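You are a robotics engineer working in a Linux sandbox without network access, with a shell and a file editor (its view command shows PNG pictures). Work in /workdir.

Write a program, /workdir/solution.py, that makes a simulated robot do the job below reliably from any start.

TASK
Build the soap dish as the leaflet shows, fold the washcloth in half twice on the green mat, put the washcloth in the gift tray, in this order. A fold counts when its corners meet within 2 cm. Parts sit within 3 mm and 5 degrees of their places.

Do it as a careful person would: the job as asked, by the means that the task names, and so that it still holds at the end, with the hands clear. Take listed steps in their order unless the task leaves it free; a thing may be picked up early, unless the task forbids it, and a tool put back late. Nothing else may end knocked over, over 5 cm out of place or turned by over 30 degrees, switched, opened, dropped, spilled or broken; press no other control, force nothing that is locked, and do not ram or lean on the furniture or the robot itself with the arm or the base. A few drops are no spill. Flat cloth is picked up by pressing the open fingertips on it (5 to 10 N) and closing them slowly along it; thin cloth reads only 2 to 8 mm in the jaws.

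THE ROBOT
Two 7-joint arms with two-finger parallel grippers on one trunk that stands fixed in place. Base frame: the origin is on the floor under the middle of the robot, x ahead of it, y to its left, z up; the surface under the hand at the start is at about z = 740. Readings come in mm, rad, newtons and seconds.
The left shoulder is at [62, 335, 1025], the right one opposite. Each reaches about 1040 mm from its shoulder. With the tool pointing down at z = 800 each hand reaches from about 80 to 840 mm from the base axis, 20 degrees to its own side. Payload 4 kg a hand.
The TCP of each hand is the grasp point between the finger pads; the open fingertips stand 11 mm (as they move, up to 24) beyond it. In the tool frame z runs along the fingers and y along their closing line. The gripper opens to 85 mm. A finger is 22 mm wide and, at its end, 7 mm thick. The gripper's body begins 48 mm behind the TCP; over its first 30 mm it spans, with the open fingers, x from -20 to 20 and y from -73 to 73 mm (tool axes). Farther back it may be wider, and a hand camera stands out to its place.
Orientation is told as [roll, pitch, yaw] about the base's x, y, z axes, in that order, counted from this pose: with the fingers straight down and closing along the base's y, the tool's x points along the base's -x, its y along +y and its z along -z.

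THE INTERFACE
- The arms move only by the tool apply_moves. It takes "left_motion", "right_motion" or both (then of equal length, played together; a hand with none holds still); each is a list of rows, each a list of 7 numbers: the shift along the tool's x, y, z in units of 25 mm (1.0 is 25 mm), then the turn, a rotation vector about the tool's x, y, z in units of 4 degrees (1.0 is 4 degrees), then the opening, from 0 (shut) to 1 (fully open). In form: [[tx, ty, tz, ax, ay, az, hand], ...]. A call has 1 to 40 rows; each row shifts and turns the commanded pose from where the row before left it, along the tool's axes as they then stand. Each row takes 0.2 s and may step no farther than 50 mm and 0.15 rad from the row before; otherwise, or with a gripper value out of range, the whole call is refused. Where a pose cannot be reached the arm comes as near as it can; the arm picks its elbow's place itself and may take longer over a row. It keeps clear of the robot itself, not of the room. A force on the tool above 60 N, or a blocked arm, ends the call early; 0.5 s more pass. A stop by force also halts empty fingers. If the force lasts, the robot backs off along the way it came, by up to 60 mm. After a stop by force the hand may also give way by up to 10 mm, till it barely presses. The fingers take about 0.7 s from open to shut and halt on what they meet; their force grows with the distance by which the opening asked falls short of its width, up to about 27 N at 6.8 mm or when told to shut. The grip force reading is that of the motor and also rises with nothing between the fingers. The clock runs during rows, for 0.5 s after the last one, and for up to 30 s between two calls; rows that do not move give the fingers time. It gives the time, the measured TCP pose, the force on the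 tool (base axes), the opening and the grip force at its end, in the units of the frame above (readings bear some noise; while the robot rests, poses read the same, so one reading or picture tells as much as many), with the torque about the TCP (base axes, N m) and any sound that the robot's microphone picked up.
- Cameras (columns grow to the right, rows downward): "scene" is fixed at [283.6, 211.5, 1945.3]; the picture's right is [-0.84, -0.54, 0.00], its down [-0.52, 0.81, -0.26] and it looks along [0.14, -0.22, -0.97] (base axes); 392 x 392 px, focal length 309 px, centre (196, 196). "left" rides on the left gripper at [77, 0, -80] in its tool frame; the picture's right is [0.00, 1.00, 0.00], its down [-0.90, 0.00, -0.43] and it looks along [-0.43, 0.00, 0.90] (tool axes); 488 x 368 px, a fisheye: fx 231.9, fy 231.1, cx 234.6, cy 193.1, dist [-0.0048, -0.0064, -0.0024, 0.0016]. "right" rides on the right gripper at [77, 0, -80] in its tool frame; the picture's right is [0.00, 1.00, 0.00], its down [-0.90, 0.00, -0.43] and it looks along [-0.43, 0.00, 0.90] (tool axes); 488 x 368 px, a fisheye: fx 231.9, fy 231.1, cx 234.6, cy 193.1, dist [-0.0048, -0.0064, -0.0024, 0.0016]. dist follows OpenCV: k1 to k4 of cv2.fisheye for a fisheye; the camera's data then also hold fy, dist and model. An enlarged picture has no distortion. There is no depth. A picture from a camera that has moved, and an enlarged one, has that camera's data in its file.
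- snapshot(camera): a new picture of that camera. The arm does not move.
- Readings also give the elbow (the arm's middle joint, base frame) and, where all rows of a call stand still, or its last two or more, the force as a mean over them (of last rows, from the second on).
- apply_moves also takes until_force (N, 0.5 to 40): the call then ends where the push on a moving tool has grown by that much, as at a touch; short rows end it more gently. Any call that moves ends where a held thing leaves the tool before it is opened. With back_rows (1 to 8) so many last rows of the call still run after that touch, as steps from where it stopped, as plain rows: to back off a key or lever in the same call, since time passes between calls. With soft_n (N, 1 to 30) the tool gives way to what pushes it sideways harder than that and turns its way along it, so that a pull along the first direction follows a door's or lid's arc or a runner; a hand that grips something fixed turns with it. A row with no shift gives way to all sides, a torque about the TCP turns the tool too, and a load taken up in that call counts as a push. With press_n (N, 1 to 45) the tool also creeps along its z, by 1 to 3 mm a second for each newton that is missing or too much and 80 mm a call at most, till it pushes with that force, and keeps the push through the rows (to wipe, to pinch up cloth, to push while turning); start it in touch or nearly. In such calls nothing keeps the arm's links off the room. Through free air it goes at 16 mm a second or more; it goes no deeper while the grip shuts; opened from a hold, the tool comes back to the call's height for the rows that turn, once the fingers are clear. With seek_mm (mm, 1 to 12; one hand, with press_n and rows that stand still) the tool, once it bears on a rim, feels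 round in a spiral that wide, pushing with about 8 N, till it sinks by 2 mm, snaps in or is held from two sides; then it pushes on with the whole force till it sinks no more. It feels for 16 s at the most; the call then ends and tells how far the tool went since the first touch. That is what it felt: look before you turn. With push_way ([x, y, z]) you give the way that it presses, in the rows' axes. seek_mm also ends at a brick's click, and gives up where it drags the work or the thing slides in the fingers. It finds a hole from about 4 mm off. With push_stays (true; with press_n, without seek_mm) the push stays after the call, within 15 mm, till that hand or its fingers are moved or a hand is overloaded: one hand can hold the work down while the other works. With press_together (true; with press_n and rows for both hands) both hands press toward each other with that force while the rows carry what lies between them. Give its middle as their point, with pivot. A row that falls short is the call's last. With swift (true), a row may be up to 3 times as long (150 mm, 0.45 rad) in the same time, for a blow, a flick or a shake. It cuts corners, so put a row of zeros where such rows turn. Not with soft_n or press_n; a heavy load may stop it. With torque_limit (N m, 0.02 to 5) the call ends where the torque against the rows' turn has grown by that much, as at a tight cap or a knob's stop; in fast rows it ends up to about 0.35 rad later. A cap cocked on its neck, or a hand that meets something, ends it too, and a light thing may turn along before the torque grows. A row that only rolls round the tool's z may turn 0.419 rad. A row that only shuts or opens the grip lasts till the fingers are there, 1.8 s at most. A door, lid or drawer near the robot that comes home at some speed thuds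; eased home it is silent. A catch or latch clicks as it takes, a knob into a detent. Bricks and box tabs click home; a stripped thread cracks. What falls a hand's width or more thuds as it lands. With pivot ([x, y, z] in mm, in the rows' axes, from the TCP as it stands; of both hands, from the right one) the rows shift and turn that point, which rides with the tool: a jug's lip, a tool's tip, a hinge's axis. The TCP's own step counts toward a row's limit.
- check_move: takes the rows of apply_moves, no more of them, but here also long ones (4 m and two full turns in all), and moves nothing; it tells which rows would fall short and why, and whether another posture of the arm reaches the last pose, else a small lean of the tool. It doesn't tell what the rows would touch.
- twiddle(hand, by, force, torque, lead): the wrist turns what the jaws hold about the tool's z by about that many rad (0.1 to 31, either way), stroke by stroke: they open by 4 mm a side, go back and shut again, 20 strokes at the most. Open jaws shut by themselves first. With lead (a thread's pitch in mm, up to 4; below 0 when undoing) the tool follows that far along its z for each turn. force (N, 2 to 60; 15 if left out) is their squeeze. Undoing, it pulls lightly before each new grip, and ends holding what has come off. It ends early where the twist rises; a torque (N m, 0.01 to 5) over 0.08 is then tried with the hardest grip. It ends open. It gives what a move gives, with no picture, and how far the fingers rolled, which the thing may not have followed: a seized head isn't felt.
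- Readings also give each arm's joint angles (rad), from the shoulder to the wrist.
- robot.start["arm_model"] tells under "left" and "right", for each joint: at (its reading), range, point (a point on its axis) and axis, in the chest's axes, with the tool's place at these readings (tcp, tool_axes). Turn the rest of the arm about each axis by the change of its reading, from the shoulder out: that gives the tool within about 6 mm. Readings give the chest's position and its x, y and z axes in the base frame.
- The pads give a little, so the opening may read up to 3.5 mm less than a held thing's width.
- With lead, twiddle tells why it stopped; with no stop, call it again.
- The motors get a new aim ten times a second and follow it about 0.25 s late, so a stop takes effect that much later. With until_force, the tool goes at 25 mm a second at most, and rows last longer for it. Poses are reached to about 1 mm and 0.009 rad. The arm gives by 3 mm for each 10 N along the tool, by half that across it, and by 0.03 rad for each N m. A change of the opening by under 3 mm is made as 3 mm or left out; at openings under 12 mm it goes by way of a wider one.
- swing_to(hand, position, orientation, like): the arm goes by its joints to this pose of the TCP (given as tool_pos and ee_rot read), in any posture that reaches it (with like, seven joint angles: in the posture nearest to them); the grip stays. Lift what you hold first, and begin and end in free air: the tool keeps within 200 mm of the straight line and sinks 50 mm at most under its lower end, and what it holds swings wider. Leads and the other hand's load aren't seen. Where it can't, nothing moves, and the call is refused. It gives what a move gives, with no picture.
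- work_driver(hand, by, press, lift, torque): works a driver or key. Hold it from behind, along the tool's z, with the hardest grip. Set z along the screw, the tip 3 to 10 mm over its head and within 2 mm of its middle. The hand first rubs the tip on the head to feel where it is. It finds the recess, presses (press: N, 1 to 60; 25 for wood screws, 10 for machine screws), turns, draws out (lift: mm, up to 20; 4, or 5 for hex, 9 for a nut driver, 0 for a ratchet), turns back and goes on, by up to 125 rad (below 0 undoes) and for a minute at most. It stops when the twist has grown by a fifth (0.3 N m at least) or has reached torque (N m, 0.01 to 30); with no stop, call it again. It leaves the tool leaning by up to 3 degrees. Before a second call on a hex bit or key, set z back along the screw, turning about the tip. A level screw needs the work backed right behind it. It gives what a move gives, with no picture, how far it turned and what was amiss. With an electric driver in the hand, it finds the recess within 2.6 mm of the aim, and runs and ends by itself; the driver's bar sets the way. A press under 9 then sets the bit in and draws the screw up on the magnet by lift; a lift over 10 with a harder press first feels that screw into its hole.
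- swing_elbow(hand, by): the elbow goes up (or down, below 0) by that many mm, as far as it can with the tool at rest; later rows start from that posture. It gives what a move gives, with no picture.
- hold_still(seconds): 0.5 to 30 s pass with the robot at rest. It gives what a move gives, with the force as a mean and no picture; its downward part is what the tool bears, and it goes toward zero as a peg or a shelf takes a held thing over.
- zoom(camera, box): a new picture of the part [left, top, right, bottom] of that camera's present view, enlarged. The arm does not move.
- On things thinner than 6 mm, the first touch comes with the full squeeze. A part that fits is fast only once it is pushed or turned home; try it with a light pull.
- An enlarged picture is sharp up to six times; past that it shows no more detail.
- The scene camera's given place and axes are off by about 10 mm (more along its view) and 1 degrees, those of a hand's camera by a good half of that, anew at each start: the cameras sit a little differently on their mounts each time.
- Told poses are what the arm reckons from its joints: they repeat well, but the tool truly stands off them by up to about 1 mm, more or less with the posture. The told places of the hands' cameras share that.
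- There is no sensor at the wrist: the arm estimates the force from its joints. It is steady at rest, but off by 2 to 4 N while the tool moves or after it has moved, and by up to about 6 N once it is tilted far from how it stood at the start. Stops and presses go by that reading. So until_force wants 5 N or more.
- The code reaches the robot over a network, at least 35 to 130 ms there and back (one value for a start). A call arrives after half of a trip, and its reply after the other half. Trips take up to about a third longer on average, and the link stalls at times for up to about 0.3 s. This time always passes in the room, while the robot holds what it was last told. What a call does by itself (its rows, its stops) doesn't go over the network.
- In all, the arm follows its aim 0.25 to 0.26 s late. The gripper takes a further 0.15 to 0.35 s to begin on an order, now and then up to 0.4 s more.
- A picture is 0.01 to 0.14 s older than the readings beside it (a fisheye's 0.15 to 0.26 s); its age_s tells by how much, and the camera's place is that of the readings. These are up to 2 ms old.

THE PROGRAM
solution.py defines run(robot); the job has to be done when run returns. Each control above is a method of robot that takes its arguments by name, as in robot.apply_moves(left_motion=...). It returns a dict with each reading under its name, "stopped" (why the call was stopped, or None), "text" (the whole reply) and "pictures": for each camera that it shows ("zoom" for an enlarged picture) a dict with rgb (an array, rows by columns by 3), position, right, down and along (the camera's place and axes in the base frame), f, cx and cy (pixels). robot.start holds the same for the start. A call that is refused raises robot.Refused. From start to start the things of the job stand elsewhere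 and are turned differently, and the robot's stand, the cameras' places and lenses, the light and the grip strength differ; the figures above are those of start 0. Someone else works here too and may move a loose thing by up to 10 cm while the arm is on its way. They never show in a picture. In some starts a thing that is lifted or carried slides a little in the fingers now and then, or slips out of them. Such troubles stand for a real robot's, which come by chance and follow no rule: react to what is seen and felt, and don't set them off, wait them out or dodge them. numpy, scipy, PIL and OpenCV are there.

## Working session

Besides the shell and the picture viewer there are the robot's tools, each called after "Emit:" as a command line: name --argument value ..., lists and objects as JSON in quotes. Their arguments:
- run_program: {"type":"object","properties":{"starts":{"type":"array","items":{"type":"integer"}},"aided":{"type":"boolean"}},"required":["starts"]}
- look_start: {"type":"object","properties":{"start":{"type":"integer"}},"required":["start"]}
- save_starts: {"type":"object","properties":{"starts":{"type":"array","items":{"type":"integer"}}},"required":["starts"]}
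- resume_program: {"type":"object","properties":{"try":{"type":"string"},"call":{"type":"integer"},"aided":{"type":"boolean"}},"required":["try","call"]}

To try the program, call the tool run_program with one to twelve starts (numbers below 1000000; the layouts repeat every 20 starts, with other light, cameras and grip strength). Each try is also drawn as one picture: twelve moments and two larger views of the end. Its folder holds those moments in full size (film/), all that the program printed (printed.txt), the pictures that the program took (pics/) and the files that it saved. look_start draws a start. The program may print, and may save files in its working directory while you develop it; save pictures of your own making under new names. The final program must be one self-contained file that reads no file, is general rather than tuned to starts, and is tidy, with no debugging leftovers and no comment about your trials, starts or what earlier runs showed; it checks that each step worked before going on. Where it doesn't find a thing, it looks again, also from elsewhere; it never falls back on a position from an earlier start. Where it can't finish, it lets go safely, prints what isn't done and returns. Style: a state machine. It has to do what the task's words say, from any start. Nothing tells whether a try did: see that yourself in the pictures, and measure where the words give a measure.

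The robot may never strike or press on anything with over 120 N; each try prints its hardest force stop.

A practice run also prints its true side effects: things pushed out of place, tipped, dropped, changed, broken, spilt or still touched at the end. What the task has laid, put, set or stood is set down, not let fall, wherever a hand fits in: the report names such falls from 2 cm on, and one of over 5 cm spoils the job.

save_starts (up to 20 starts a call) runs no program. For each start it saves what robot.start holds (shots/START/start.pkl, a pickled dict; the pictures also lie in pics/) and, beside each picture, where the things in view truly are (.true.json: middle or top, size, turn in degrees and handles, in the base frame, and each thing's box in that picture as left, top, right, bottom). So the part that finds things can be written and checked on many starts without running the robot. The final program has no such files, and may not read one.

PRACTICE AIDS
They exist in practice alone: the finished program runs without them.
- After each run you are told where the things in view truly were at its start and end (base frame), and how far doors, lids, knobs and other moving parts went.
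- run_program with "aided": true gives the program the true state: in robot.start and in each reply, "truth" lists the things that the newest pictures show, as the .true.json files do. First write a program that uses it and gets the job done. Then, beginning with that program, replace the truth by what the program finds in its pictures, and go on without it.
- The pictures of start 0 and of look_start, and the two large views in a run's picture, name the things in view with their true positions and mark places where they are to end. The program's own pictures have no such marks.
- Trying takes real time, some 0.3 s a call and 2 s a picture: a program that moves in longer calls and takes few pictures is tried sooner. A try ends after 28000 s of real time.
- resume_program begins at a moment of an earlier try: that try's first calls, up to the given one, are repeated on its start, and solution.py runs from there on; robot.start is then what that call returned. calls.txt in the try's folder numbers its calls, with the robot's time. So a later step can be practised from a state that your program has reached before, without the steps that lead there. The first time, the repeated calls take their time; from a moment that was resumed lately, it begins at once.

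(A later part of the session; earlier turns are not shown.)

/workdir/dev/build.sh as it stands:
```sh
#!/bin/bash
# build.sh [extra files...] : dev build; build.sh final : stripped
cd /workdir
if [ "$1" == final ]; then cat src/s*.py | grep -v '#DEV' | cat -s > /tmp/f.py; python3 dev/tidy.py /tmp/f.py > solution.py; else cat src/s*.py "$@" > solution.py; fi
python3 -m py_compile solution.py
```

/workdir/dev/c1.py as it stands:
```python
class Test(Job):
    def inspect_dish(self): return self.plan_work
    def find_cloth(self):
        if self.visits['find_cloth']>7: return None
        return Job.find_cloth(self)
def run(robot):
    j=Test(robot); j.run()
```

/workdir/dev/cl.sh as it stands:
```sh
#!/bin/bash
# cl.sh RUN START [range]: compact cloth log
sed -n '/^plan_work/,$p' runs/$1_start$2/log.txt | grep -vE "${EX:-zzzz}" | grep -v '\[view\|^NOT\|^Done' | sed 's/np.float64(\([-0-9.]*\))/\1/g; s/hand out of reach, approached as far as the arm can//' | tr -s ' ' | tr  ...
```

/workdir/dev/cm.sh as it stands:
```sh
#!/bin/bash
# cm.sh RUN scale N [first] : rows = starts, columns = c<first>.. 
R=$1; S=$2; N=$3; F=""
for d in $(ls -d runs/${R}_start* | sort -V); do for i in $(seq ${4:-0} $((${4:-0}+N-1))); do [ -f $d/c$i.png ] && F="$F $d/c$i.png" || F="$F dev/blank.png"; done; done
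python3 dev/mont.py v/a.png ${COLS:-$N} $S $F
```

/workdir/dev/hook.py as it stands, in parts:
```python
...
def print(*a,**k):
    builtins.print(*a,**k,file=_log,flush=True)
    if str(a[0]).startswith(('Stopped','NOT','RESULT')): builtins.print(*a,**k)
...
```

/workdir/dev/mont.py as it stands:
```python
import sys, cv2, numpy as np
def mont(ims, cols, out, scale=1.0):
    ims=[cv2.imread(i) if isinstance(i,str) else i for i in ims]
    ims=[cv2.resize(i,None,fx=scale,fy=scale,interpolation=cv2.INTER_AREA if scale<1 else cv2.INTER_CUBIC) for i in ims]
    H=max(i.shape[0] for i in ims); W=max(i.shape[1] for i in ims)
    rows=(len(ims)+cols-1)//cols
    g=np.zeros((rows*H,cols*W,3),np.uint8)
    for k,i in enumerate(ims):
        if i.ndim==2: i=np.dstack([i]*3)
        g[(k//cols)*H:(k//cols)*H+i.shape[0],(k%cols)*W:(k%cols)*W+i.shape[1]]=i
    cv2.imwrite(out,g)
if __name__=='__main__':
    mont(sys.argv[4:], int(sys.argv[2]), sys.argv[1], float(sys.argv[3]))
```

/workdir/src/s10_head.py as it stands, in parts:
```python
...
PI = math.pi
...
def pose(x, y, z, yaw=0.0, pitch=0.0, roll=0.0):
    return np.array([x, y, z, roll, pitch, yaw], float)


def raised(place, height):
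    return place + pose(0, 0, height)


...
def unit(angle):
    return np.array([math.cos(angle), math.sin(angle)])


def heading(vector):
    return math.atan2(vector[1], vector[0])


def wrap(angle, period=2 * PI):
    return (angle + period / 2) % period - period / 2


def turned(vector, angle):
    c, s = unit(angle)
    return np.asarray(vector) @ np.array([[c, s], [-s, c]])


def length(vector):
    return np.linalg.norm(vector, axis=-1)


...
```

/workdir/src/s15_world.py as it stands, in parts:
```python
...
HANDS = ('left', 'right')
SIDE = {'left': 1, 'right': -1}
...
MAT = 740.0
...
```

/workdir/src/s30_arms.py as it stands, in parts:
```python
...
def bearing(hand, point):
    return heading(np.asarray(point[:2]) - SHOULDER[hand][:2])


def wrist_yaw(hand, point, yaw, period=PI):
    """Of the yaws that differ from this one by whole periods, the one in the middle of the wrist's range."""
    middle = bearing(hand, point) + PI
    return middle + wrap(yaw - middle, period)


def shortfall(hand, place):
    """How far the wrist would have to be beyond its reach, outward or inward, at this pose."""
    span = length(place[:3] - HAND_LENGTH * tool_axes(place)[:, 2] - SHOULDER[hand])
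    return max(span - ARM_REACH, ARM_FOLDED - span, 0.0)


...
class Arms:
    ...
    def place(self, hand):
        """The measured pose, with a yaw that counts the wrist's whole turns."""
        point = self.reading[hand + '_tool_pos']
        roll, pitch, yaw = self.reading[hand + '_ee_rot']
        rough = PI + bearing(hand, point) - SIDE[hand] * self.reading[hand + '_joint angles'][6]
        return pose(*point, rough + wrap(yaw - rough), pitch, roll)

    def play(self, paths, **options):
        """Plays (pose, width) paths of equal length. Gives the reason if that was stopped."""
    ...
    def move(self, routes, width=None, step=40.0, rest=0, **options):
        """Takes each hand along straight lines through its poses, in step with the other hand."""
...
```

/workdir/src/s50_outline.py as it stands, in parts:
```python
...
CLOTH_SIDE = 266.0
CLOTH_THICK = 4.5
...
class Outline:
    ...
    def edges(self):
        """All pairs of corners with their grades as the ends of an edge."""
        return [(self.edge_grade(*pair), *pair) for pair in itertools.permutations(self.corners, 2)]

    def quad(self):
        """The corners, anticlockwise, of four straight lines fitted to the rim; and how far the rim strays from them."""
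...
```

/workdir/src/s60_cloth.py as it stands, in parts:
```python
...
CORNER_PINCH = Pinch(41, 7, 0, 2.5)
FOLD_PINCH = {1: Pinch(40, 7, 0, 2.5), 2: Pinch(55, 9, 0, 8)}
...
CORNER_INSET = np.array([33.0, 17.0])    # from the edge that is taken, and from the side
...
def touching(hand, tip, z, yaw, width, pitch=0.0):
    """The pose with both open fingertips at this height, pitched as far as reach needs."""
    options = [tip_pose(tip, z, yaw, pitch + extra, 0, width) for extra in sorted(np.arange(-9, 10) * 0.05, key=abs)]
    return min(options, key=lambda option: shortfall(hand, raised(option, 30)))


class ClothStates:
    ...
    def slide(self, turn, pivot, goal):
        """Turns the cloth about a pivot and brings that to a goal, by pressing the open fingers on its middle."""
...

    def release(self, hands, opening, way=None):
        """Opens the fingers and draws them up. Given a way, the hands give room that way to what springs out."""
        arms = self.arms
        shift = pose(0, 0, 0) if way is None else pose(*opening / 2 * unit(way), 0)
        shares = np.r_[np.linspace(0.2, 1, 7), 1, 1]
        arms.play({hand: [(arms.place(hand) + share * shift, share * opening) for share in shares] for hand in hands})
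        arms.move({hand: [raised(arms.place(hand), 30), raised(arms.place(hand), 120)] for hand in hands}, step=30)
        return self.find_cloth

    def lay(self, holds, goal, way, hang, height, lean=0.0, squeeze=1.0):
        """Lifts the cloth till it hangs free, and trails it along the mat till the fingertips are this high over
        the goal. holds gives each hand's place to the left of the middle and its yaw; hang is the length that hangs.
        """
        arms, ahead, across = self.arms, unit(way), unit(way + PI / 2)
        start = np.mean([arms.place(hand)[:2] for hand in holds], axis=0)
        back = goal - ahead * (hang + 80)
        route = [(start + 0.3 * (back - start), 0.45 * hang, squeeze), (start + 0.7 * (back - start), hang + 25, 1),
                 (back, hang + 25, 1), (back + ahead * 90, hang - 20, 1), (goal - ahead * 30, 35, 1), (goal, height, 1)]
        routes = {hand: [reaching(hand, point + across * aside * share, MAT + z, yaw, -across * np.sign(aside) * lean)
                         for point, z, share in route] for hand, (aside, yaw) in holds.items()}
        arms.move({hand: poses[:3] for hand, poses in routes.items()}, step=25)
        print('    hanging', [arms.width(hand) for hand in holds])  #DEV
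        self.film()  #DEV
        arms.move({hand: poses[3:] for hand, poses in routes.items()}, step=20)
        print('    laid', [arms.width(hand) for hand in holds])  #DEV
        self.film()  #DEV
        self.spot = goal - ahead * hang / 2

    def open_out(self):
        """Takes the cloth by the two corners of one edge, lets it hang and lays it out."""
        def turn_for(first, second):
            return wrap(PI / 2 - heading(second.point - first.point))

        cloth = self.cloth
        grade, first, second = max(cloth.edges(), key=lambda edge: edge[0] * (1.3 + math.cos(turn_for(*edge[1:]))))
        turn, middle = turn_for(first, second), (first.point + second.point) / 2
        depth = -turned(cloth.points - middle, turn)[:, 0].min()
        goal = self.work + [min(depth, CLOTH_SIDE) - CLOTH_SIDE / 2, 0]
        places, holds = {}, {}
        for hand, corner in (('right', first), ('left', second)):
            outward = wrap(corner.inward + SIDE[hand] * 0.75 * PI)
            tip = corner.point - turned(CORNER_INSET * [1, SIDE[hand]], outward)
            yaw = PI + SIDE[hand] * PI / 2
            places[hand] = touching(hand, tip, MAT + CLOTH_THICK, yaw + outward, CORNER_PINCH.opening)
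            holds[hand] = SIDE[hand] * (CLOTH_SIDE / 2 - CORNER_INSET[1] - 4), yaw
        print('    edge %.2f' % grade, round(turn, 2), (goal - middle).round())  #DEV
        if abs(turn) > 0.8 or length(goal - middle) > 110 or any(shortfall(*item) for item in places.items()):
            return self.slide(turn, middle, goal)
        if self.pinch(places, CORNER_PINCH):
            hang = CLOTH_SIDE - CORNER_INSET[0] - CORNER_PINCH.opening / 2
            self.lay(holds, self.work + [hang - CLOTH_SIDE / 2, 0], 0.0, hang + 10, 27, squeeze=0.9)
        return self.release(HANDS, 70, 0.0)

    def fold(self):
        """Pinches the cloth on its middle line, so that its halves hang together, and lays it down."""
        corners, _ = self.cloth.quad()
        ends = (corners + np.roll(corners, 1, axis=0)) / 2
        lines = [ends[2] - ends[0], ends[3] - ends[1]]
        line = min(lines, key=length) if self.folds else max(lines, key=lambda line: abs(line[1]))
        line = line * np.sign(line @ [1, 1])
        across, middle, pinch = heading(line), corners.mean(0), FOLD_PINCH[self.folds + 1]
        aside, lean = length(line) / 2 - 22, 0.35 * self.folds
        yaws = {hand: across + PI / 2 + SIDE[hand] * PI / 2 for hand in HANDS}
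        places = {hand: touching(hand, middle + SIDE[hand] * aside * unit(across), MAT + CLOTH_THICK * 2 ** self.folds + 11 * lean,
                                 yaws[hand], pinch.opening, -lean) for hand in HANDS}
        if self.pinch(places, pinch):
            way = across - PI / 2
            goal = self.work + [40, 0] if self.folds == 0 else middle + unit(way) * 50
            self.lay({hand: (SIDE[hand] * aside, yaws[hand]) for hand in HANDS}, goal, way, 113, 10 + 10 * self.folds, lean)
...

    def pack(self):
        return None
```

```bash
cd /workdir; for s in 0 1 4 10; do EX='hover|agrees|touch' dev/cl.sh 021 $s 3,8; done;  dev/cm.sh 021 0.6 6 1
```

```text
F 49.7| cloth 0 [491. 57.] area 0.562 [192. 210. 142. 268.] 24.1| TRUE open 0.55 sides [118 143 263 117]|open_out 52.9| edge 0.93 -0.12 [ 8. -37.]| pinch [(0.7 7.1 4.3) (1.3 7.1 6.3)]| lifted [4.3 5.9]| hanging [4.3 5.9]| laid [4.3 5.9]
F 84.8| cloth 0 [514. 22.] area 0.928 [235. 267. 253. 267.] 18.3| TRUE open 0.9 sides [265 247 245 262]|open_out 88.6| edge 0.57 1.48 [129. 132.]
F 98.8| cloth 0 [539. 31.] area 0.887 [270. 263. 204. 265.] 22.3| TRUE open 0.87 sides [262 263 266 186]|open_out 102.4| edge 0.89 -0.87 [ 43. -91.]
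F 111.4| cloth 0 [544. 24.] area 0.866 [259. 274. 240. 219.] 15.6| TRUE open 0.86 sides [248 264 263 194]|open_out 114.0| edge 1.00 -0.55 [ 11. -52.]| pinch [(0.6 7.0 6.3) (1.2 7.4 4.3)]| lifted [5.6 4.3]| hanging [5.6 4.3]| laid [5.6 4.3]
F 148.4| cloth 0 [512. 28.] area 0.938 [240. 269. 252. 267.] 18.8| TRUE open 0.92 sides [266 252 243 261]|open_out 152.2| edge 0.61 -0.02 [ 5. -0.]| pinch [(0.9 7.8 6.3) (0.7 6.9 7.6)]| lifted [4.3 7.3]| hanging [4.3 7.3]| laid [4.3 7.3]
F 184.8| cloth 0 [519. 29.] area 0.891 [235. 266. 241. 260.] 9.2| TRUE open 0.86 sides [266 208 261 233]|open_out 188.6| edge 0.90 0.07 [-6. 6.]| pinch [(0.9 7.1 11.6) (2.6 6.7 7.9)]| lifted [10.9 7.9]| hanging [10.9 7.6]| laid [10.9 7.6]

F 52.7| cloth 0 [434. 55.] area 0.572 [200. 215. 143. 261.] 20.9| TRUE open 0.57 sides [135 145 265 95]|open_out 56.1| edge 0.91 -0.3 [ 29. -39.]| pinch [(0.9 6.3 4.4) (1.2 6.9 4.7)]| lifted [4.4 4.4]| hanging [4.4 4.4]| laid [4.4 4.4]
F 84.0| cloth 0 [466. 34.] area 0.882 [246. 263. 219. 269.] 12.1| TRUE open 0.87 sides [265 254 253 226]|open_out 87.9| edge 0.47 0.11 [10. 13.]| pinch [(1.8 7.2 4.7) (1.4 8.1 7.5)]| lifted [4.4 7.3]| hanging [4.4 6.8]| laid [4.4 6.8]
F 115.4| cloth 0 [479. 23.] area 0.791 [232. 264. 202. 248.] 21.8| TRUE open 0.77 sides [267 220 258 158]|open_out 119.3| edge 0.30 0.03 [-15. -6.]| pinch [(4.3 7.0 10.4) (2.9 7.3 9.1)]| lifted [9.9 8.1]| hanging [9.9 8.1]| laid [9.9 8.1]
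F 149.1| cloth 0 [493. 16.] area 0.755 [216. 261. 186. 265.] 15.8| TRUE open 0.75 sides [266 174 254 146]|open_out 152.9| edge 0.72 -0.04 [-33. 5.]| pinch [(3.4 7.3 9.9) (2.7 7.6 8.8)]| lifted [9.1 8.8]| hanging [8.8 8.3]| laid [8.8 8.3]
F 180.6| cloth 0 [508. 31.] area 0.714 [211. 258. 171. 267.] 23.2| TRUE open 0.7 sides [266 160 250 129]|open_out 184.5| edge 0.99 0.03 [-48. -0.]| pinch [(2.3 6.7 8.3) (4.1 6.8 8.3)]| lifted [7.5 8.3]| hanging [7.3 8.1]| laid [7.3 8.1]
F 216.3| cloth 0 [513. 31.] area 0.643 [195. 254. 147. 272.] 18.9| TRUE open 0.63 sides [265 149 248 120]|open_out 220.1| edge 0.71 -0.01 [-57. 4.]

F 49.9| cloth 0 [543. 183.] area 0.446 [201. 177. 133. 211.] 30.1| TRUE open 0.44 sides [135 133 238 84]|open_out 52.3| edge 0.76 0.05 [ 8. -12.]| pinch [(5.5 6.9 2.0) (1.1 7.1 6.0)]| lifted [0.0 5.6]
F 77.4| cloth 0 [554. 185.] area 0.491 [208. 205. 129. 220.] 29.9| TRUE open 0.49 sides [142 150 252 88]|open_out 82.0| edge 0.86 -0.02 [ 9. -15.]| pinch [(3.0 6.9 4.0) (1.3 7.0 4.4)]| lifted [4.0 4.4]| hanging [4.0 4.4]| laid [4.0 4.4]| !! right : row 3 (row 3: joint 4 at its end (1 is at the shoulder); short by 20.0 mm and 0.0 rad)
F 111.6| cloth 0 [562. 174.] area 0.913 [261. 267. 223. 265.] 17.5| TRUE open 0.9 sides [265 263 256 225]|open_out 116.4| edge 0.83 0.14 [11. 11.]| pinch [(1.1 7.1 8.1) (0.9 7.0 6.0)]| lifted [8.1 4.4]| hanging [8.1 4.4]| laid [8.1 4.4]| !! right : row 3 (row 3: joint 4 at its end (1 is at the shoulder); short by 20.0 mm and 0.0 rad)
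F 154.9| cloth 0 [576. 165.] area 0.899 [244. 265. 233. 265.] 9.4| TRUE open 0.87 sides [266 232 260 212]|open_out 159.7| edge 0.86 -0.08 [-10. -3.]| pinch [(1.4 6.6 4.8) (2.1 7.3 8.5)]| lifted [4.4 4.8]| hanging [4.4 4.8]| laid [4.4 4.8]| !! right : row 3 (row 3: joint 4 at its end (1 is at the shoulder); short by 20.0 mm and 0.0 rad)
F 190.1| cloth 0 [579. 167.] area 0.876 [230. 267. 232. 266.] 6.6| TRUE open 0.86 sides [267 197 261 210]|open_out 194.9| edge 0.77 -0.07 [-21. -1.]| pinch [(1.3 7.4 6.4) (1.5 6.8 8.5)]| lifted [6.0 8.1]| hanging [6.0 7.5]| laid [6.0 8.1]| !! right : row 3 (row 3: joint 4 at its end (1 is at the shoulder); short by 11.0 mm and 0.0 rad)
F 227.9| cloth 0 [583. 170.] area 0.847 [212. 267. 236. 264.] 8.7| TRUE open 0.84 sides [267 180 260 213]|open_out 232.7| edge 0.61 -0.06 [-22. 3.]| pinch [(0.8 7.7 6.4) (3.3 7.0 8.1)]| lifted [6.0 7.5]| hanging [6.0 7.2]| laid [6.0 7.2]| !! right : row 3 (row 3: joint 4 at its end (1 is at the shoulder); short by 11.0 mm and 0.0 rad)

F 50.5| cloth 0 [589. 29.] area 0.434 [189. 142. 139. 239.] 31.9| TRUE open 0.44 sides [136 101 237 86]|open_out 52.7| edge 0.68 -0.04 [-3. -1.]| pinch [(1.2 7.1 6.3) (2.2 7.2 4.5)]| lifted [4.5 4.5]| hanging [4.5 4.5]| laid [4.5 4.5]| !! right : row 4 (row 4: joint 4 at its end (1 is at the shoulder); short by 31.0 mm and 0.0 rad)
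F 88.5| cloth 0 [622. 24.] area 1.009 [266. 264. 267. 268.] 5.2| TRUE open 1.0 sides [267 263 261 263]|fold 93.2| pinch [(1.3 6.5 4.5) (1.1 6.4 3.8)]| lifted [4.5 3.8]| hanging [4.5 3.8]| laid [4.5 3.8]
F 119.3| cloth 1 [601. 29.] area 0.509 [134. 261. 135. 269.] 6.5| TRUE open 0.52 [-3 -3 9] [-6 -6 2]|fold 123.1| pinch [(-1.2 9.5 10.5) (1.1 10.6 10.1)]| lifted [8.4 8.8]| !! right : row 4 (row 4: joint 7 at its end (1 is at the shoulder); short by 16.0 mm and 0.0 rad)| hanging [8.0 8.8]| !! right : row 1 (row 1: joint 7 at its end (1 is at the shoulder); short by 13.0 mm and 0.0 rad)| laid [8.0 8.8]| !! right : row 2 (row 2: joint 7 at its end (1 is at the shoulder); short by 31.0 mm and 0.017 rad)
F 149.7| cloth 2 [604. 71.] area 0.278 [137. 140. 132. 148.] 8.4| TRUE open 0.29 spread 147/147 [[4 -68 10] [-10 61 6] [-5 77 3] [10 -69 3]]|pack 155.9|
```

View /workdir/v/a.png

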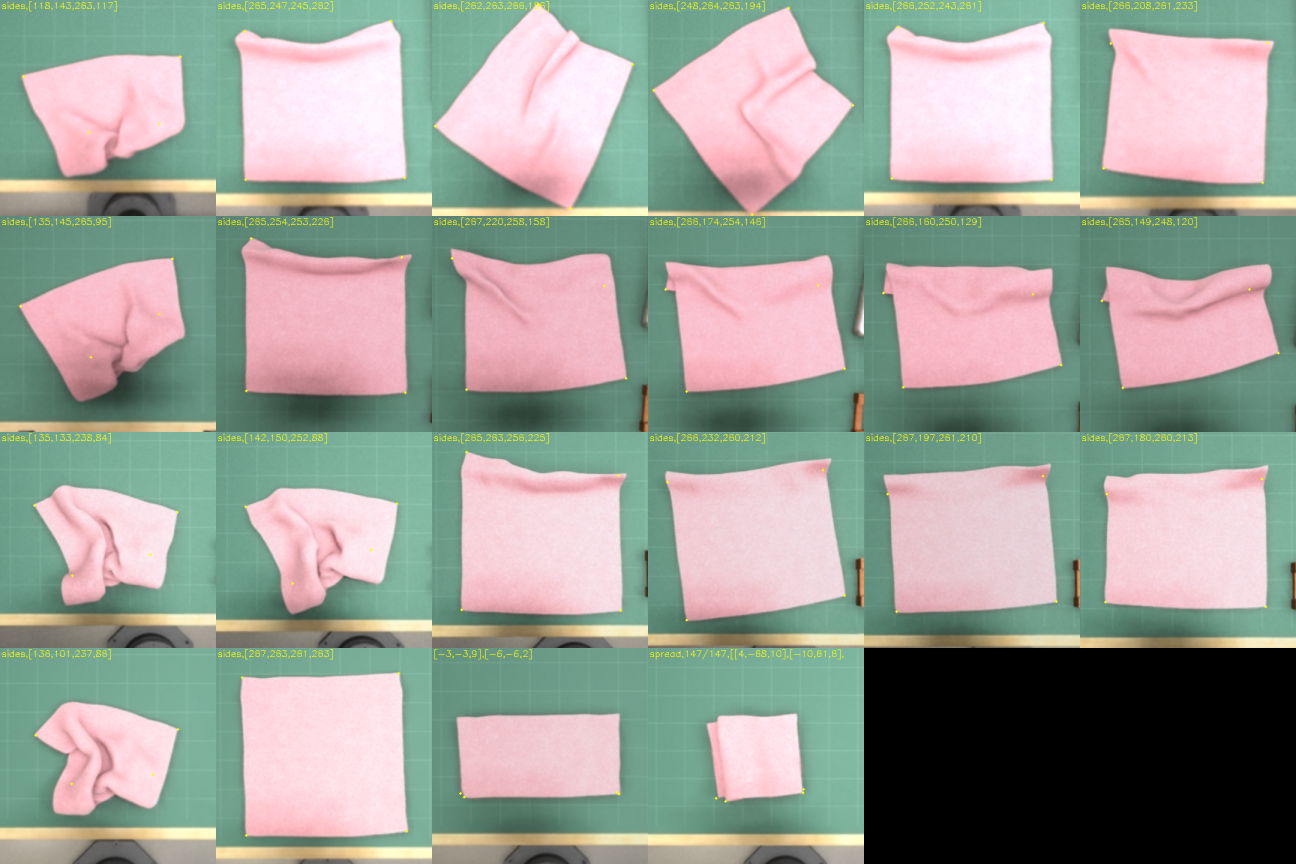

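```bash
cd /workdir; python3 -c "
import cv2,numpy as np
r=[cv2.imread(f'runs/021_start{s}/snap.png') for s in (0,1,4,10)]
a=np.hstack([x[:,:400] for x in r]); b=np.zeros_like(a); b[:,:800]=r[3][:,400:1200]
cv2.imwrite('v/a.png',np.vstack([a,b]))"
```

```text
(no output)
```

View /workdir/v/a.png

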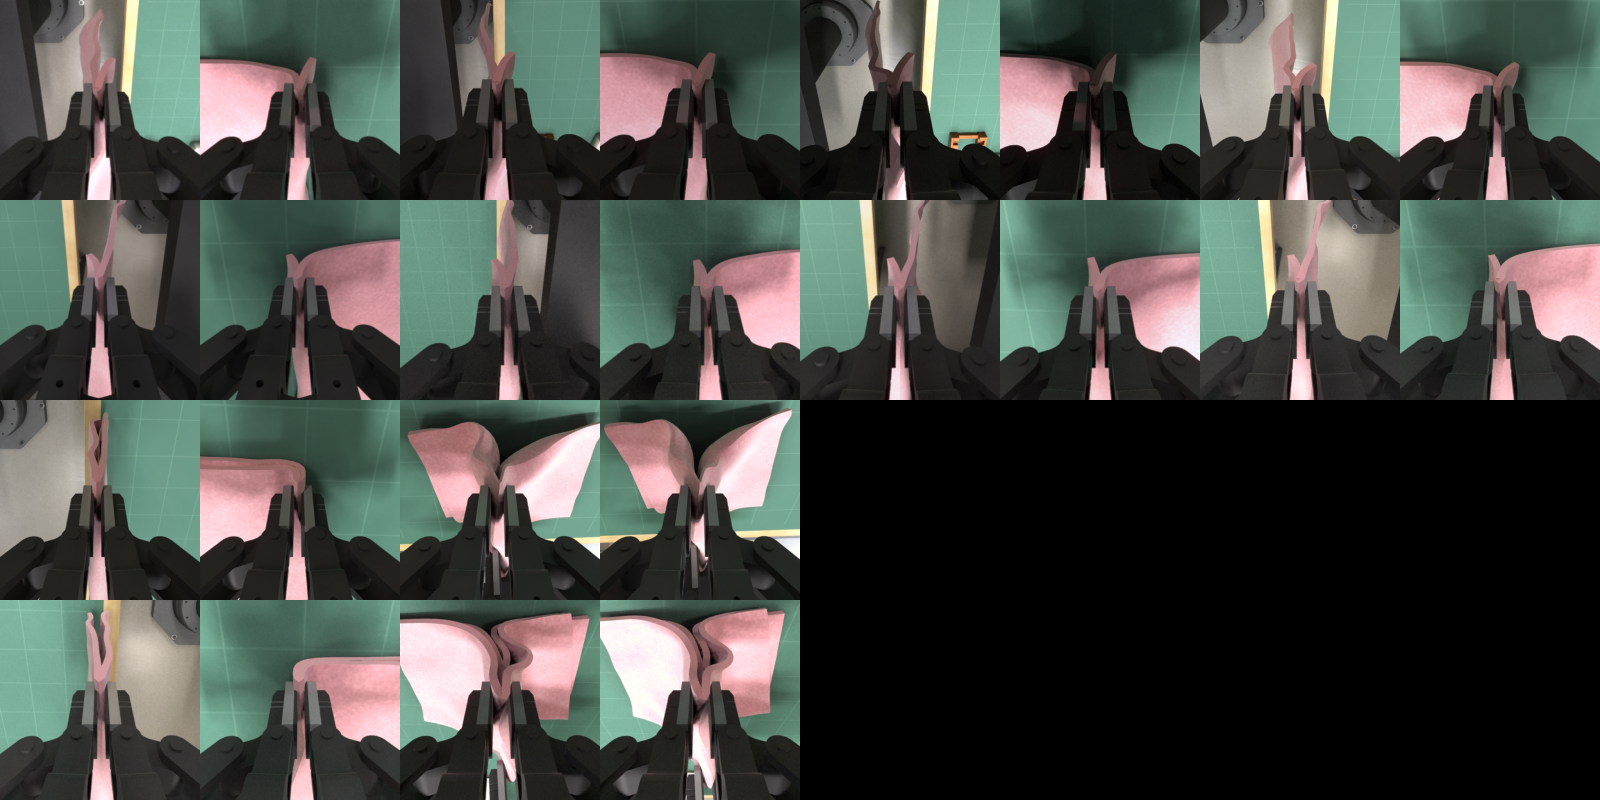

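```bash
cd /workdir; python3 - <<'E'
p='src/s60_cloth.py'; s=open(p).read()
a=s.index("    def release(self"); b=s.index("    def lay(self")
s=s[:a]+'''    def release(self, hands, opening):
        """Opens the fingers and draws them up and back."""
        arms = self.arms
        arms.play({hand: [(arms.place(hand), opening)] * 4 for hand in hands})
        back = {hand: pose(*-40 * unit(bearing(hand, arms.place(hand))), 130) for hand in hands}
        arms.move({hand: [raised(arms.place(hand), 40), arms.place(hand) + back[hand]] for hand in hands}, step=25)
        return self.find_cloth

'''+s[b:]
a=s.index("    def open_out(self):"); b=s.index("    def pack(self):")
s=s[:a]+'''    def open_out(self):
        """Takes the cloth by the corners of its near edge, lets it hang and lays it out."""
        def turn_for(first, second):
            return wrap(-PI / 2 - heading(second.point - first.point))

        cloth = self.cloth
        grade, first, second = max(cloth.edges(), key=lambda edge: edge[0] * (2 + math.cos(turn_for(*edge[1:]))))
        turn, middle = turn_for(first, second), (first.point + second.point) / 2
        goal = self.work - [CLOTH_SIDE / 2 - 20, 0]
        places, holds = {}, {}
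        for hand, corner in (('left', first), ('right', second)):
            inward = wrap(corner.inward + SIDE[hand] * PI / 4)
            tip = corner.point + turned(CORNER_INSET * [1, -SIDE[hand]], inward)
            yaw = PI + SIDE[hand] * PI / 2
            flip = wrist_yaw(hand, tip, yaw + inward, 2 * PI) - yaw - inward
            places[hand] = touching(hand, tip, MAT + CLOTH_THICK, yaw + inward, CORNER_PINCH.opening)
            holds[hand] = SIDE[hand] * (CLOTH_SIDE / 2 - CORNER_INSET[1] - 4), yaw
            if abs(yaw + inward - bearing(hand, tip) - PI) > 2.5:
                places[hand] = touching(hand, tip, MAT + CLOTH_THICK, yaw + inward - SIDE[hand] * PI, CORNER_PINCH.opening)
                holds[hand] = holds[hand][0], yaw - SIDE[hand] * PI
        print('    edge %.2f' % grade, round(turn, 2), (goal - middle).round())  #DEV
        if abs(turn) > 0.8 or length(goal - middle) > 110 or any(shortfall(*item) for item in places.items()):
            return self.slide(turn, middle, goal)
        if self.pinch(places, CORNER_PINCH):
            hang = CLOTH_SIDE - CORNER_INSET[0] - CORNER_PINCH.opening / 2
            self.lay(holds, self.work + [hang - CLOTH_SIDE / 2, 0], 0.0, hang + 10, 12, squeeze=0.9)
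        return self.release(HANDS, 50)

    def fold(self):
        """Pinches the cloth on its middle line, so that its halves hang together, and lays it down."""
        corners, _ = self.cloth.quad()
        ends = (corners + np.roll(corners, 1, axis=0)) / 2
        lines = [ends[2] - ends[0], ends[3] - ends[1]]
        line = min(lines, key=length) if self.folds else max(lines, key=lambda line: abs(line[0]))
        line = line * np.sign(line @ [1, 1])
        across, middle, pinch = heading(line), corners.mean(0), FOLD_PINCH[self.folds + 1]
        aside, lean = length(line) / 2 - 22, 0.35 * self.folds
        yaws = {'left': PI, 'right': 0 if self.folds else PI}
        places = {hand: touching(hand, middle + SIDE[hand] * aside * unit(across), MAT + CLOTH_THICK * 2 ** self.folds + 11 * lean,
                                 across + yaws[hand], pinch.opening, -lean) for hand in HANDS}
        if self.pinch(places, pinch):
            line = PI / 2 * self.folds
            way = 0.0 if self.folds else PI / 2
            sign = 1 if self.folds else -1
            goal = self.work + unit(way) * 45
            self.lay({hand: (sign * SIDE[hand] * aside, line + yaws[hand]) for hand in HANDS}, goal, way, 113, 10 + 10 * self.folds, lean)
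            self.folds += 1
        return self.release(HANDS, pinch.opening)

'''+s[b:]
s=s.replace("            flip = wrist_yaw(hand, tip, yaw + inward, 2 * PI) - yaw - inward\n","")
open(p,'w').write(s)
E
sed -i 's/>7: return/>6: return/' dev/c1.py; dev/build.sh dev/hook.py dev/c1.py
```

```text
(no output)
```

Emit:
run_program --starts '[0,1,4,10]' --aided true

```text
start 0: the program ran to its end; ended at 216 s after 116 calls; force stops 0; side effects: none; picture: runs/022_start0/film.png
truly, at the start (base frame, mm): soap dish frame middle [432.0, -258.0, 748.0], turned -102.0 degrees; wooden slat middle [583.0, -214.0, 754.0], turned -177.0 degrees; wooden slat middle [585.0, -252.0, 754.0], turned -177.0 degrees; wooden slat middle [587.0, -290.0, 754.0], turned -177.0 degrees; wooden slat middle [589.0, -328.0, 754.0], turned -177.0 degrees; wooden slat middle [591.0, -366.0, 754.0], turned -177.0 degrees; wooden slat middle [592.0, -404.0, 754.0], turned -177.0 degrees; violet soap bar middle [681.0, -305.0, 757.0], turned -87.0 degrees; washcloth middle [547.0, 248.0, 758.0], its own corners [[599.0, 202.0, 743.0], [500.0, 245.0, 743.0], [451.0, 346.0, 752.0], [683.0, 275.0, 745.0]], 44% lying open; green mat top [734.0, -80.0, 740.0], turned 90.0 degrees; gift tray top [634.0, -307.0, 745.0], turned -87.0 degrees; gift tray middle [634.0, -307.0, 752.0], turned -87.0 degrees; wing nut middle [661.0, -650.0, 758.0], turned -180.0 degrees
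truly, at the end (base frame, mm): soap dish frame middle [432.0, -258.0, 748.0], turned -102.0 degrees; wooden slat middle [583.0, -214.0, 754.0], turned -177.0 degrees; wooden slat middle [585.0, -252.0, 754.0], turned -177.0 degrees; wooden slat middle [587.0, -290.0, 754.0], turned -177.0 degrees; wooden slat middle [589.0, -328.0, 754.0], turned -177.0 degrees; wooden slat middle [591.0, -366.0, 754.0], turned -177.0 degrees; wooden slat middle [592.0, -404.0, 754.0], turned -177.0 degrees; violet soap bar middle [681.0, -305.0, 757.0], turned -87.0 degrees; washcloth middle [511.0, 34.0, 745.0], its own corners [[392.0, 172.0, 743.0], [387.0, -98.0, 743.0], [570.0, -99.0, 753.0], [574.0, 161.0, 751.0]], 83% lying open; green mat top [734.0, -80.0, 740.0], turned 90.0 degrees; gift tray top [634.0, -307.0, 745.0], turned -87.0 degrees; gift tray middle [634.0, -307.0, 752.0], turned -87.0 degrees; leaflet middle [915.0, -109.0, 873.0], turned -92.0 degrees
NOT done: build the soap dish
NOT done: fold the washcloth twice
NOT done: put the washcloth in the tray

start 1: the program ran to its end; ended at 213 s after 116 calls; force stops 0; side effects: none; picture: runs/022_start1/film.png
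truly, at the start (base frame, mm): soap dish frame middle [333.0, -227.0, 748.0], turned -94.0 degrees; wooden slat middle [530.0, -197.0, 754.0], turned 168.0 degrees; wooden slat middle [522.0, -235.0, 754.0], turned 168.0 degrees; wooden slat middle [515.0, -272.0, 754.0], turned 168.0 degrees; wooden slat middle [507.0, -309.0, 754.0], turned 168.0 degrees; wooden slat middle [500.0, -346.0, 754.0], turned 168.0 degrees; wooden slat middle [492.0, -384.0, 754.0], turned 168.0 degrees; violet soap bar middle [602.0, -309.0, 757.0], turned -102.0 degrees; washcloth middle [467.0, 223.0, 758.0], its own corners [[523.0, 183.0, 743.0], [420.0, 212.0, 743.0], [359.0, 307.0, 748.0], [596.0, 271.0, 744.0]], 44% lying open; green mat top [634.0, -80.0, 740.0], turned 90.0 degrees; gift tray top [556.0, -300.0, 745.0], turned -102.0 degrees; gift tray middle [556.0, -300.0, 752.0], turned -102.0 degrees; leaflet middle [845.0, -6.0, 873.0], turned -86.0 degrees; wing nut middle [561.0, -650.0, 758.0], turned -180.0 degrees; short wall middle [709.0, -650.0, 773.0], turned -180.0 degrees
truly, at the end (base frame, mm): soap dish frame middle [333.0, -227.0, 748.0], turned -94.0 degrees; wooden slat middle [530.0, -197.0, 754.0], turned 168.0 degrees; wooden slat middle [522.0, -235.0, 754.0], turned 168.0 degrees; wooden slat middle [515.0, -272.0, 754.0], turned 168.0 degrees; wooden slat middle [507.0, -309.0, 754.0], turned 168.0 degrees; wooden slat middle [500.0, -346.0, 754.0], turned 168.0 degrees; wooden slat middle [492.0, -384.0, 754.0], turned 168.0 degrees; violet soap bar middle [602.0, -309.0, 757.0], turned -102.0 degrees; washcloth middle [472.0, 39.0, 745.0], its own corners [[351.0, 175.0, 743.0], [350.0, -95.0, 743.0], [533.0, -93.0, 751.0], [531.0, 168.0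, 749.0]], 83% lying open; green mat top [634.0, -80.0, 740.0], turned 90.0 degrees; gift tray top [556.0, -300.0, 745.0], turned -102.0 degrees; gift tray middle [556.0, -300.0, 752.0], turned -102.0 degrees; leaflet middle [845.0, -6.0, 873.0], turned -86.0 degrees
NOT done: build the soap dish
NOT done: fold the washcloth twice
NOT done: put the washcloth in the tray

start 4: the program ran to its end; ended at 172 s after 86 calls; force stops 0; side effects: none; picture: runs/022_start4/film.png
truly, at the start (base frame, mm): soap dish frame middle [507.0, -84.0, 748.0], turned -89.0 degrees; wooden slat middle [628.0, -110.0, 754.0], turned -180.0 degrees; wooden slat middle [628.0, -148.0, 754.0], turned -180.0 degrees; wooden slat middle [628.0, -186.0, 754.0], turned -180.0 degrees; wooden slat middle [628.0, -224.0, 754.0], turned -180.0 degrees; wooden slat middle [628.0, -262.0, 754.0], turned -180.0 degrees; wooden slat middle [628.0, -300.0, 754.0], turned -180.0 degrees; violet soap bar middle [721.0, -205.0, 757.0], turned -90.0 degrees; washcloth middle [626.0, 342.0, 759.0], its own corners [[645.0, 274.0, 743.0], [563.0, 369.0, 744.0], [589.0, 466.0, 743.0], [735.0, 295.0, 744.0]], 37% lying open; green mat top [784.0, 20.0, 740.0], turned 90.0 degrees; gift tray top [674.0, -205.0, 745.0], turned -90.0 degrees; gift tray middle [674.0, -205.0, 752.0], turned -90.0 degrees
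truly, at the end (base frame, mm): soap dish frame middle [507.0, -84.0, 748.0], turned -89.0 degrees; wooden slat middle [628.0, -110.0, 754.0], turned -180.0 degrees; wooden slat middle [628.0, -148.0, 754.0], turned -180.0 degrees; wooden slat middle [628.0, -186.0, 754.0], turned -180.0 degrees; wooden slat middle [628.0, -224.0, 754.0], turned -180.0 degrees; wooden slat middle [628.0, -262.0, 754.0], turned -180.0 degrees; wooden slat middle [628.0, -300.0, 754.0], turned -180.0 degrees; violet soap bar middle [721.0, -205.0, 757.0], turned -90.0 degrees; washcloth middle [559.0, 179.0, 744.0], its own corners [[442.0, 315.0, 743.0], [438.0, 51.0, 757.0], [631.0, 48.0, 762.0], [630.0, 307.0, 754.0]], 87% lying open; green mat top [784.0, 20.0, 740.0], turned 90.0 degrees; gift tray top [674.0, -205.0, 745.0], turned -90.0 degrees; gift tray middle [674.0, -205.0, 752.0], turned -90.0 degrees; leaflet middle [965.0, 3.0, 873.0], turned -93.0 degrees
NOT done: build the soap dish
NOT done: fold the washcloth twice
NOT done: put the washcloth in the tray

start 10: the program ran to its end; ended at 188 s after 104 calls; force stops 0; side effects: none; picture: runs/022_start10/film.png
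truly, at the start (base frame, mm): soap dish frame middle [537.0, -375.0, 748.0], turned -96.0 degrees; wooden slat middle [673.0, -272.0, 754.0], turned -175.0 degrees; wooden slat middle [676.0, -309.0, 754.0], turned -175.0 degrees; wooden slat middle [680.0, -347.0, 754.0], turned -175.0 degrees; wooden slat middle [683.0, -385.0, 754.0], turned -175.0 degrees; wooden slat middle [686.0, -423.0, 754.0], turned -175.0 degrees; wooden slat middle [689.0, -461.0, 754.0], turned -175.0 degrees; violet soap bar middle [774.0, -358.0, 757.0], turned -85.0 degrees; washcloth middle [702.0, 209.0, 760.0], its own corners [[723.0, 136.0, 743.0], [650.0, 234.0, 743.0], [668.0, 335.0, 743.0], [809.0, 149.0, 744.0]], 40% lying open; green mat top [834.0, -130.0, 740.0], turned 90.0 degrees; gift tray top [727.0, -362.0, 745.0], turned -85.0 degrees; gift tray middle [727.0, -362.0, 752.0], turned -85.0 degrees
truly, at the end (base frame, mm): soap dish frame middle [537.0, -375.0, 748.0], turned -96.0 degrees; wooden slat middle [673.0, -272.0, 754.0], turned -175.0 degrees; wooden slat middle [676.0, -309.0, 754.0], turned -175.0 degrees; wooden slat middle [680.0, -347.0, 754.0], turned -175.0 degrees; wooden slat middle [683.0, -385.0, 754.0], turned -175.0 degrees; wooden slat middle [686.0, -423.0, 754.0], turned -175.0 degrees; wooden slat middle [689.0, -461.0, 754.0], turned -175.0 degrees; violet soap bar middle [774.0, -358.0, 757.0], turned -85.0 degrees; washcloth middle [614.0, 33.0, 745.0], its own corners [[677.0, 167.0, 749.0], [681.0, -99.0, 756.0], [492.0, -102.0, 743.0], [493.0, 167.0, 744.0]], 85% lying open; green mat top [834.0, -130.0, 740.0], turned 90.0 degrees; gift tray top [727.0, -362.0, 745.0], turned -85.0 degrees; gift tray middle [727.0, -362.0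, 752.0], turned -85.0 degrees; leaflet middle [1027.0, -120.0, 873.0], turned -94.0 degrees
NOT done: build the soap dish
NOT done: fold the washcloth twice
NOT done: put the washcloth in the tray
```

```bash
cd /workdir; for s in 0 1 4 10; do EX='hover|agrees|touch' dev/cl.sh 022 $s 3,8; done;  dev/cm.sh 022 0.6 5 1
```

```text
F 49.9| cloth 0 [454. 53.] area 0.560 [153. 274. 193. 188.] 34.4| TRUE open 0.54 sides [122 137 263 121]|open_out 54.0| edge 0.53 0.78 [ 3. -73.]| pinch [(1.0 6.6 4.3) (1.1 7.3 7.3)]| lifted [4.3 4.0]| hanging [4.0 3.6]| laid [4.3 3.6]
F 84.9| cloth 0 [503. 31.] area 0.868 [225. 269. 228. 270.] 5.0| TRUE open 0.83 sides [266 183 262 179]|open_out 88.7| edge 0.52 -0.0 [15. -1.]| pinch [(1.0 7.2 4.3) (0.7 8.0 5.9)]| lifted [4.3 4.3]| hanging [4.3 4.3]| laid [4.3 4.3]
F 121.6| cloth 0 [504. 29.] area 0.874 [219. 269. 236. 270.] 6.2| TRUE open 0.83 sides [255 187 268 176]|open_out 125.4| edge 0.85 0.03 [17. -1.]| pinch [(1.0 5.8 4.3) (1.0 6.4 4.3)]| lifted [4.3 4.3]| hanging [4.3 4.3]| laid [4.3 4.3]
F 152.2| cloth 0 [498. 31.] area 0.868 [220. 269. 233. 268.] 6.9| TRUE open 0.84 sides [270 194 262 178]|open_out 155.9| edge 0.85 0.01 [20. -3.]| pinch [(1.1 7.3 4.3) (0.9 6.4 4.3)]| lifted [4.3 4.3]| hanging [4.0 4.3]| laid [4.3 4.3]
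F 184.7| cloth 0 [505. 29.] area 0.866 [218. 269. 233. 270.] 6.1| TRUE open 0.83 sides [259 188 268 175]|open_out 188.5| edge 0.84 0.03 [14. -3.]| pinch [(1.1 6.6 4.3) (0.7 6.3 4.3)]| lifted [4.3 4.3]| hanging [4.0 4.3]| laid [4.3 4.3]
F 215.5|
F 51.1| cloth 0 [420. 56.] area 0.548 [133. 237. 209. 219.] 31.0| TRUE open 0.54 sides [132 140 263 92]|open_out 55.1| edge 0.84 0.71 [ 3. -63.]| pinch [(1.3 6.7 4.4) (1.4 6.8 4.7)]| lifted [4.4 4.4]| hanging [3.9 4.4]| laid [4.4 4.4]
F 83.6| cloth 0 [458. 39.] area 0.847 [216. 265. 230. 268.] 8.3| TRUE open 0.82 sides [265 190 262 180]|open_out 87.4| edge 0.63 0.02 [18. -5.]| pinch [(1.2 6.9 4.4) (1.3 6.7 4.7)]| lifted [4.4 4.4]| hanging [4.4 4.4]| laid [4.4 4.4]
F 114.3| cloth 0 [465. 34.] area 0.886 [232. 266. 232. 270.] 5.1| TRUE open 0.88 sides [258 190 269 206]|open_out 118.1| edge 0.80 -0.02 [17. 5.]| pinch [(1.1 7.5 4.4) (1.1 6.9 4.4)]| lifted [4.4 4.4]| hanging [4.4 4.4]| laid [4.4 4.4]
F 147.2| cloth 0 [464. 35.] area 0.858 [229. 267. 221. 269.] 8.7| TRUE open 0.82 sides [269 183 259 183]|open_out 151.0| edge 0.77 -0.02 [15. 3.]| pinch [(1.4 7.3 4.4) (1.2 6.5 4.4)]| lifted [4.4 4.4]| hanging [4.4 4.4]| laid [4.4 4.4]
F 178.1| cloth 0 [463. 33.] area 0.857 [224. 266. 228. 267.] 6.5| TRUE open 0.81 sides [259 182 270 191]|open_out 181.9| edge 0.87 -0.0 [16. 2.]| pinch [(1.2 6.8 6.0) (1.2 7.3 4.4)]| lifted [4.7 4.4]| hanging [4.7 4.4]| laid [4.7 4.4]
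F 213.0|
F 51.1| cloth 0 [497. 191.] area 0.454 [120. 241. 178. 200.] 26.8| TRUE open 0.45 sides [169 118 260 60]|open_out 56.2| edge 0.82 0.9 [ -4. -54.]
F 64.4| cloth 0 [512. 193.] area 0.486 [131. 243. 193. 195.] 28.1| TRUE open 0.48 sides [160 130 259 62]|open_out 66.9| edge 0.73 0.64 [ -8. -46.]| pinch [(4.3 7.0 0.0) (0.9 6.9 6.0)]| !! stopped in row 4 (left hand): the held thing left the tool; the commanded pose is now the measured one| lifted [0.0 6.0]
F 88.8| cloth 0 [506. 196.] area 0.508 [130. 254. 194. 203.] 29.3| TRUE open 0.51 sides [166 133 260 63]|open_out 92.3| edge 0.71 0.6 [ 6. -54.]| pinch [(4.0 7.5 0.0) (1.3 6.4 4.4)]| lifted [0.0 4.4]
F 110.0| cloth 0 [498. 200.] area 0.530 [130. 255. 199. 212.] 30.8| TRUE open 0.53 sides [172 143 265 66]|open_out 113.5| edge 0.58 0.56 [ 19. -59.]| pinch [(3.7 6.8 0.0) (1.2 7.6 6.0)]| lifted [0.0 6.0]
F 136.5| cloth 0 [491. 205.] area 0.541 [131. 257. 198. 215.] 30.3| TRUE open 0.54 sides [179 148 263 69]|open_out 140.1| edge 0.29 0.49 [ 29. -63.]| pinch [(2.8 8.6 3.6) (1.7 6.9 5.2)]| lifted [3.6 4.4]| hanging [3.2 4.4]| laid [3.6 4.4]
F 172.2|
F 51.4| cloth 0 [537. 74.] area 0.477 [136. 210. 198. 205.] 26.6| TRUE open 0.48 sides [139 132 245 80]|open_out 56.5| edge 0.41 1.11 [-10. -88.]
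F 65.3| cloth 0 [563. 34.] area 0.516 [132. 221. 212. 217.] 26.7| TRUE open 0.51 sides [132 146 257 73]|open_out 68.3| edge 0.79 0.64 [-10. -38.]| pinch [(1.4 5.6 4.5) (1.2 5.7 4.5)]| lifted [4.5 4.5]| hanging [3.8 4.5]| laid [4.5 4.5]
F 96.6| cloth 0 [603. 30.] area 0.844 [220. 266. 221. 271.] 7.6| TRUE open 0.84 sides [268 179 264 176]|open_out 100.4| edge 0.97 0.02 [14. -2.]| pinch [(1.1 7.3 4.5) (1.1 6.1 4.5)]| lifted [4.5 4.5]| hanging [4.5 4.5]| laid [4.5 4.5]
F 126.2| cloth 0 [599. 27.] area 0.858 [219. 267. 228. 271.] 5.5| TRUE open 0.83 sides [263 190 269 180]|open_out 130.0| edge 0.94 0.0 [19. 2.]| pinch [(1.3 5.9 4.5) (1.0 7.0 4.5)]| lifted [4.5 3.8]| hanging [4.5 3.8]| laid [4.5 4.5]
F 157.9| cloth 0 [601. 34.] area 0.856 [234. 267. 216. 267.] 7.4| TRUE open 0.85 sides [269 178 254 183]|open_out 161.7| edge 0.93 -0.0 [18. -2.]| pinch [(1.0 6.7 4.5) (0.9 7.2 4.5)]| lifted [4.5 3.8]| hanging [4.5 3.8]| laid [4.5 4.5]
F 188.4|
```

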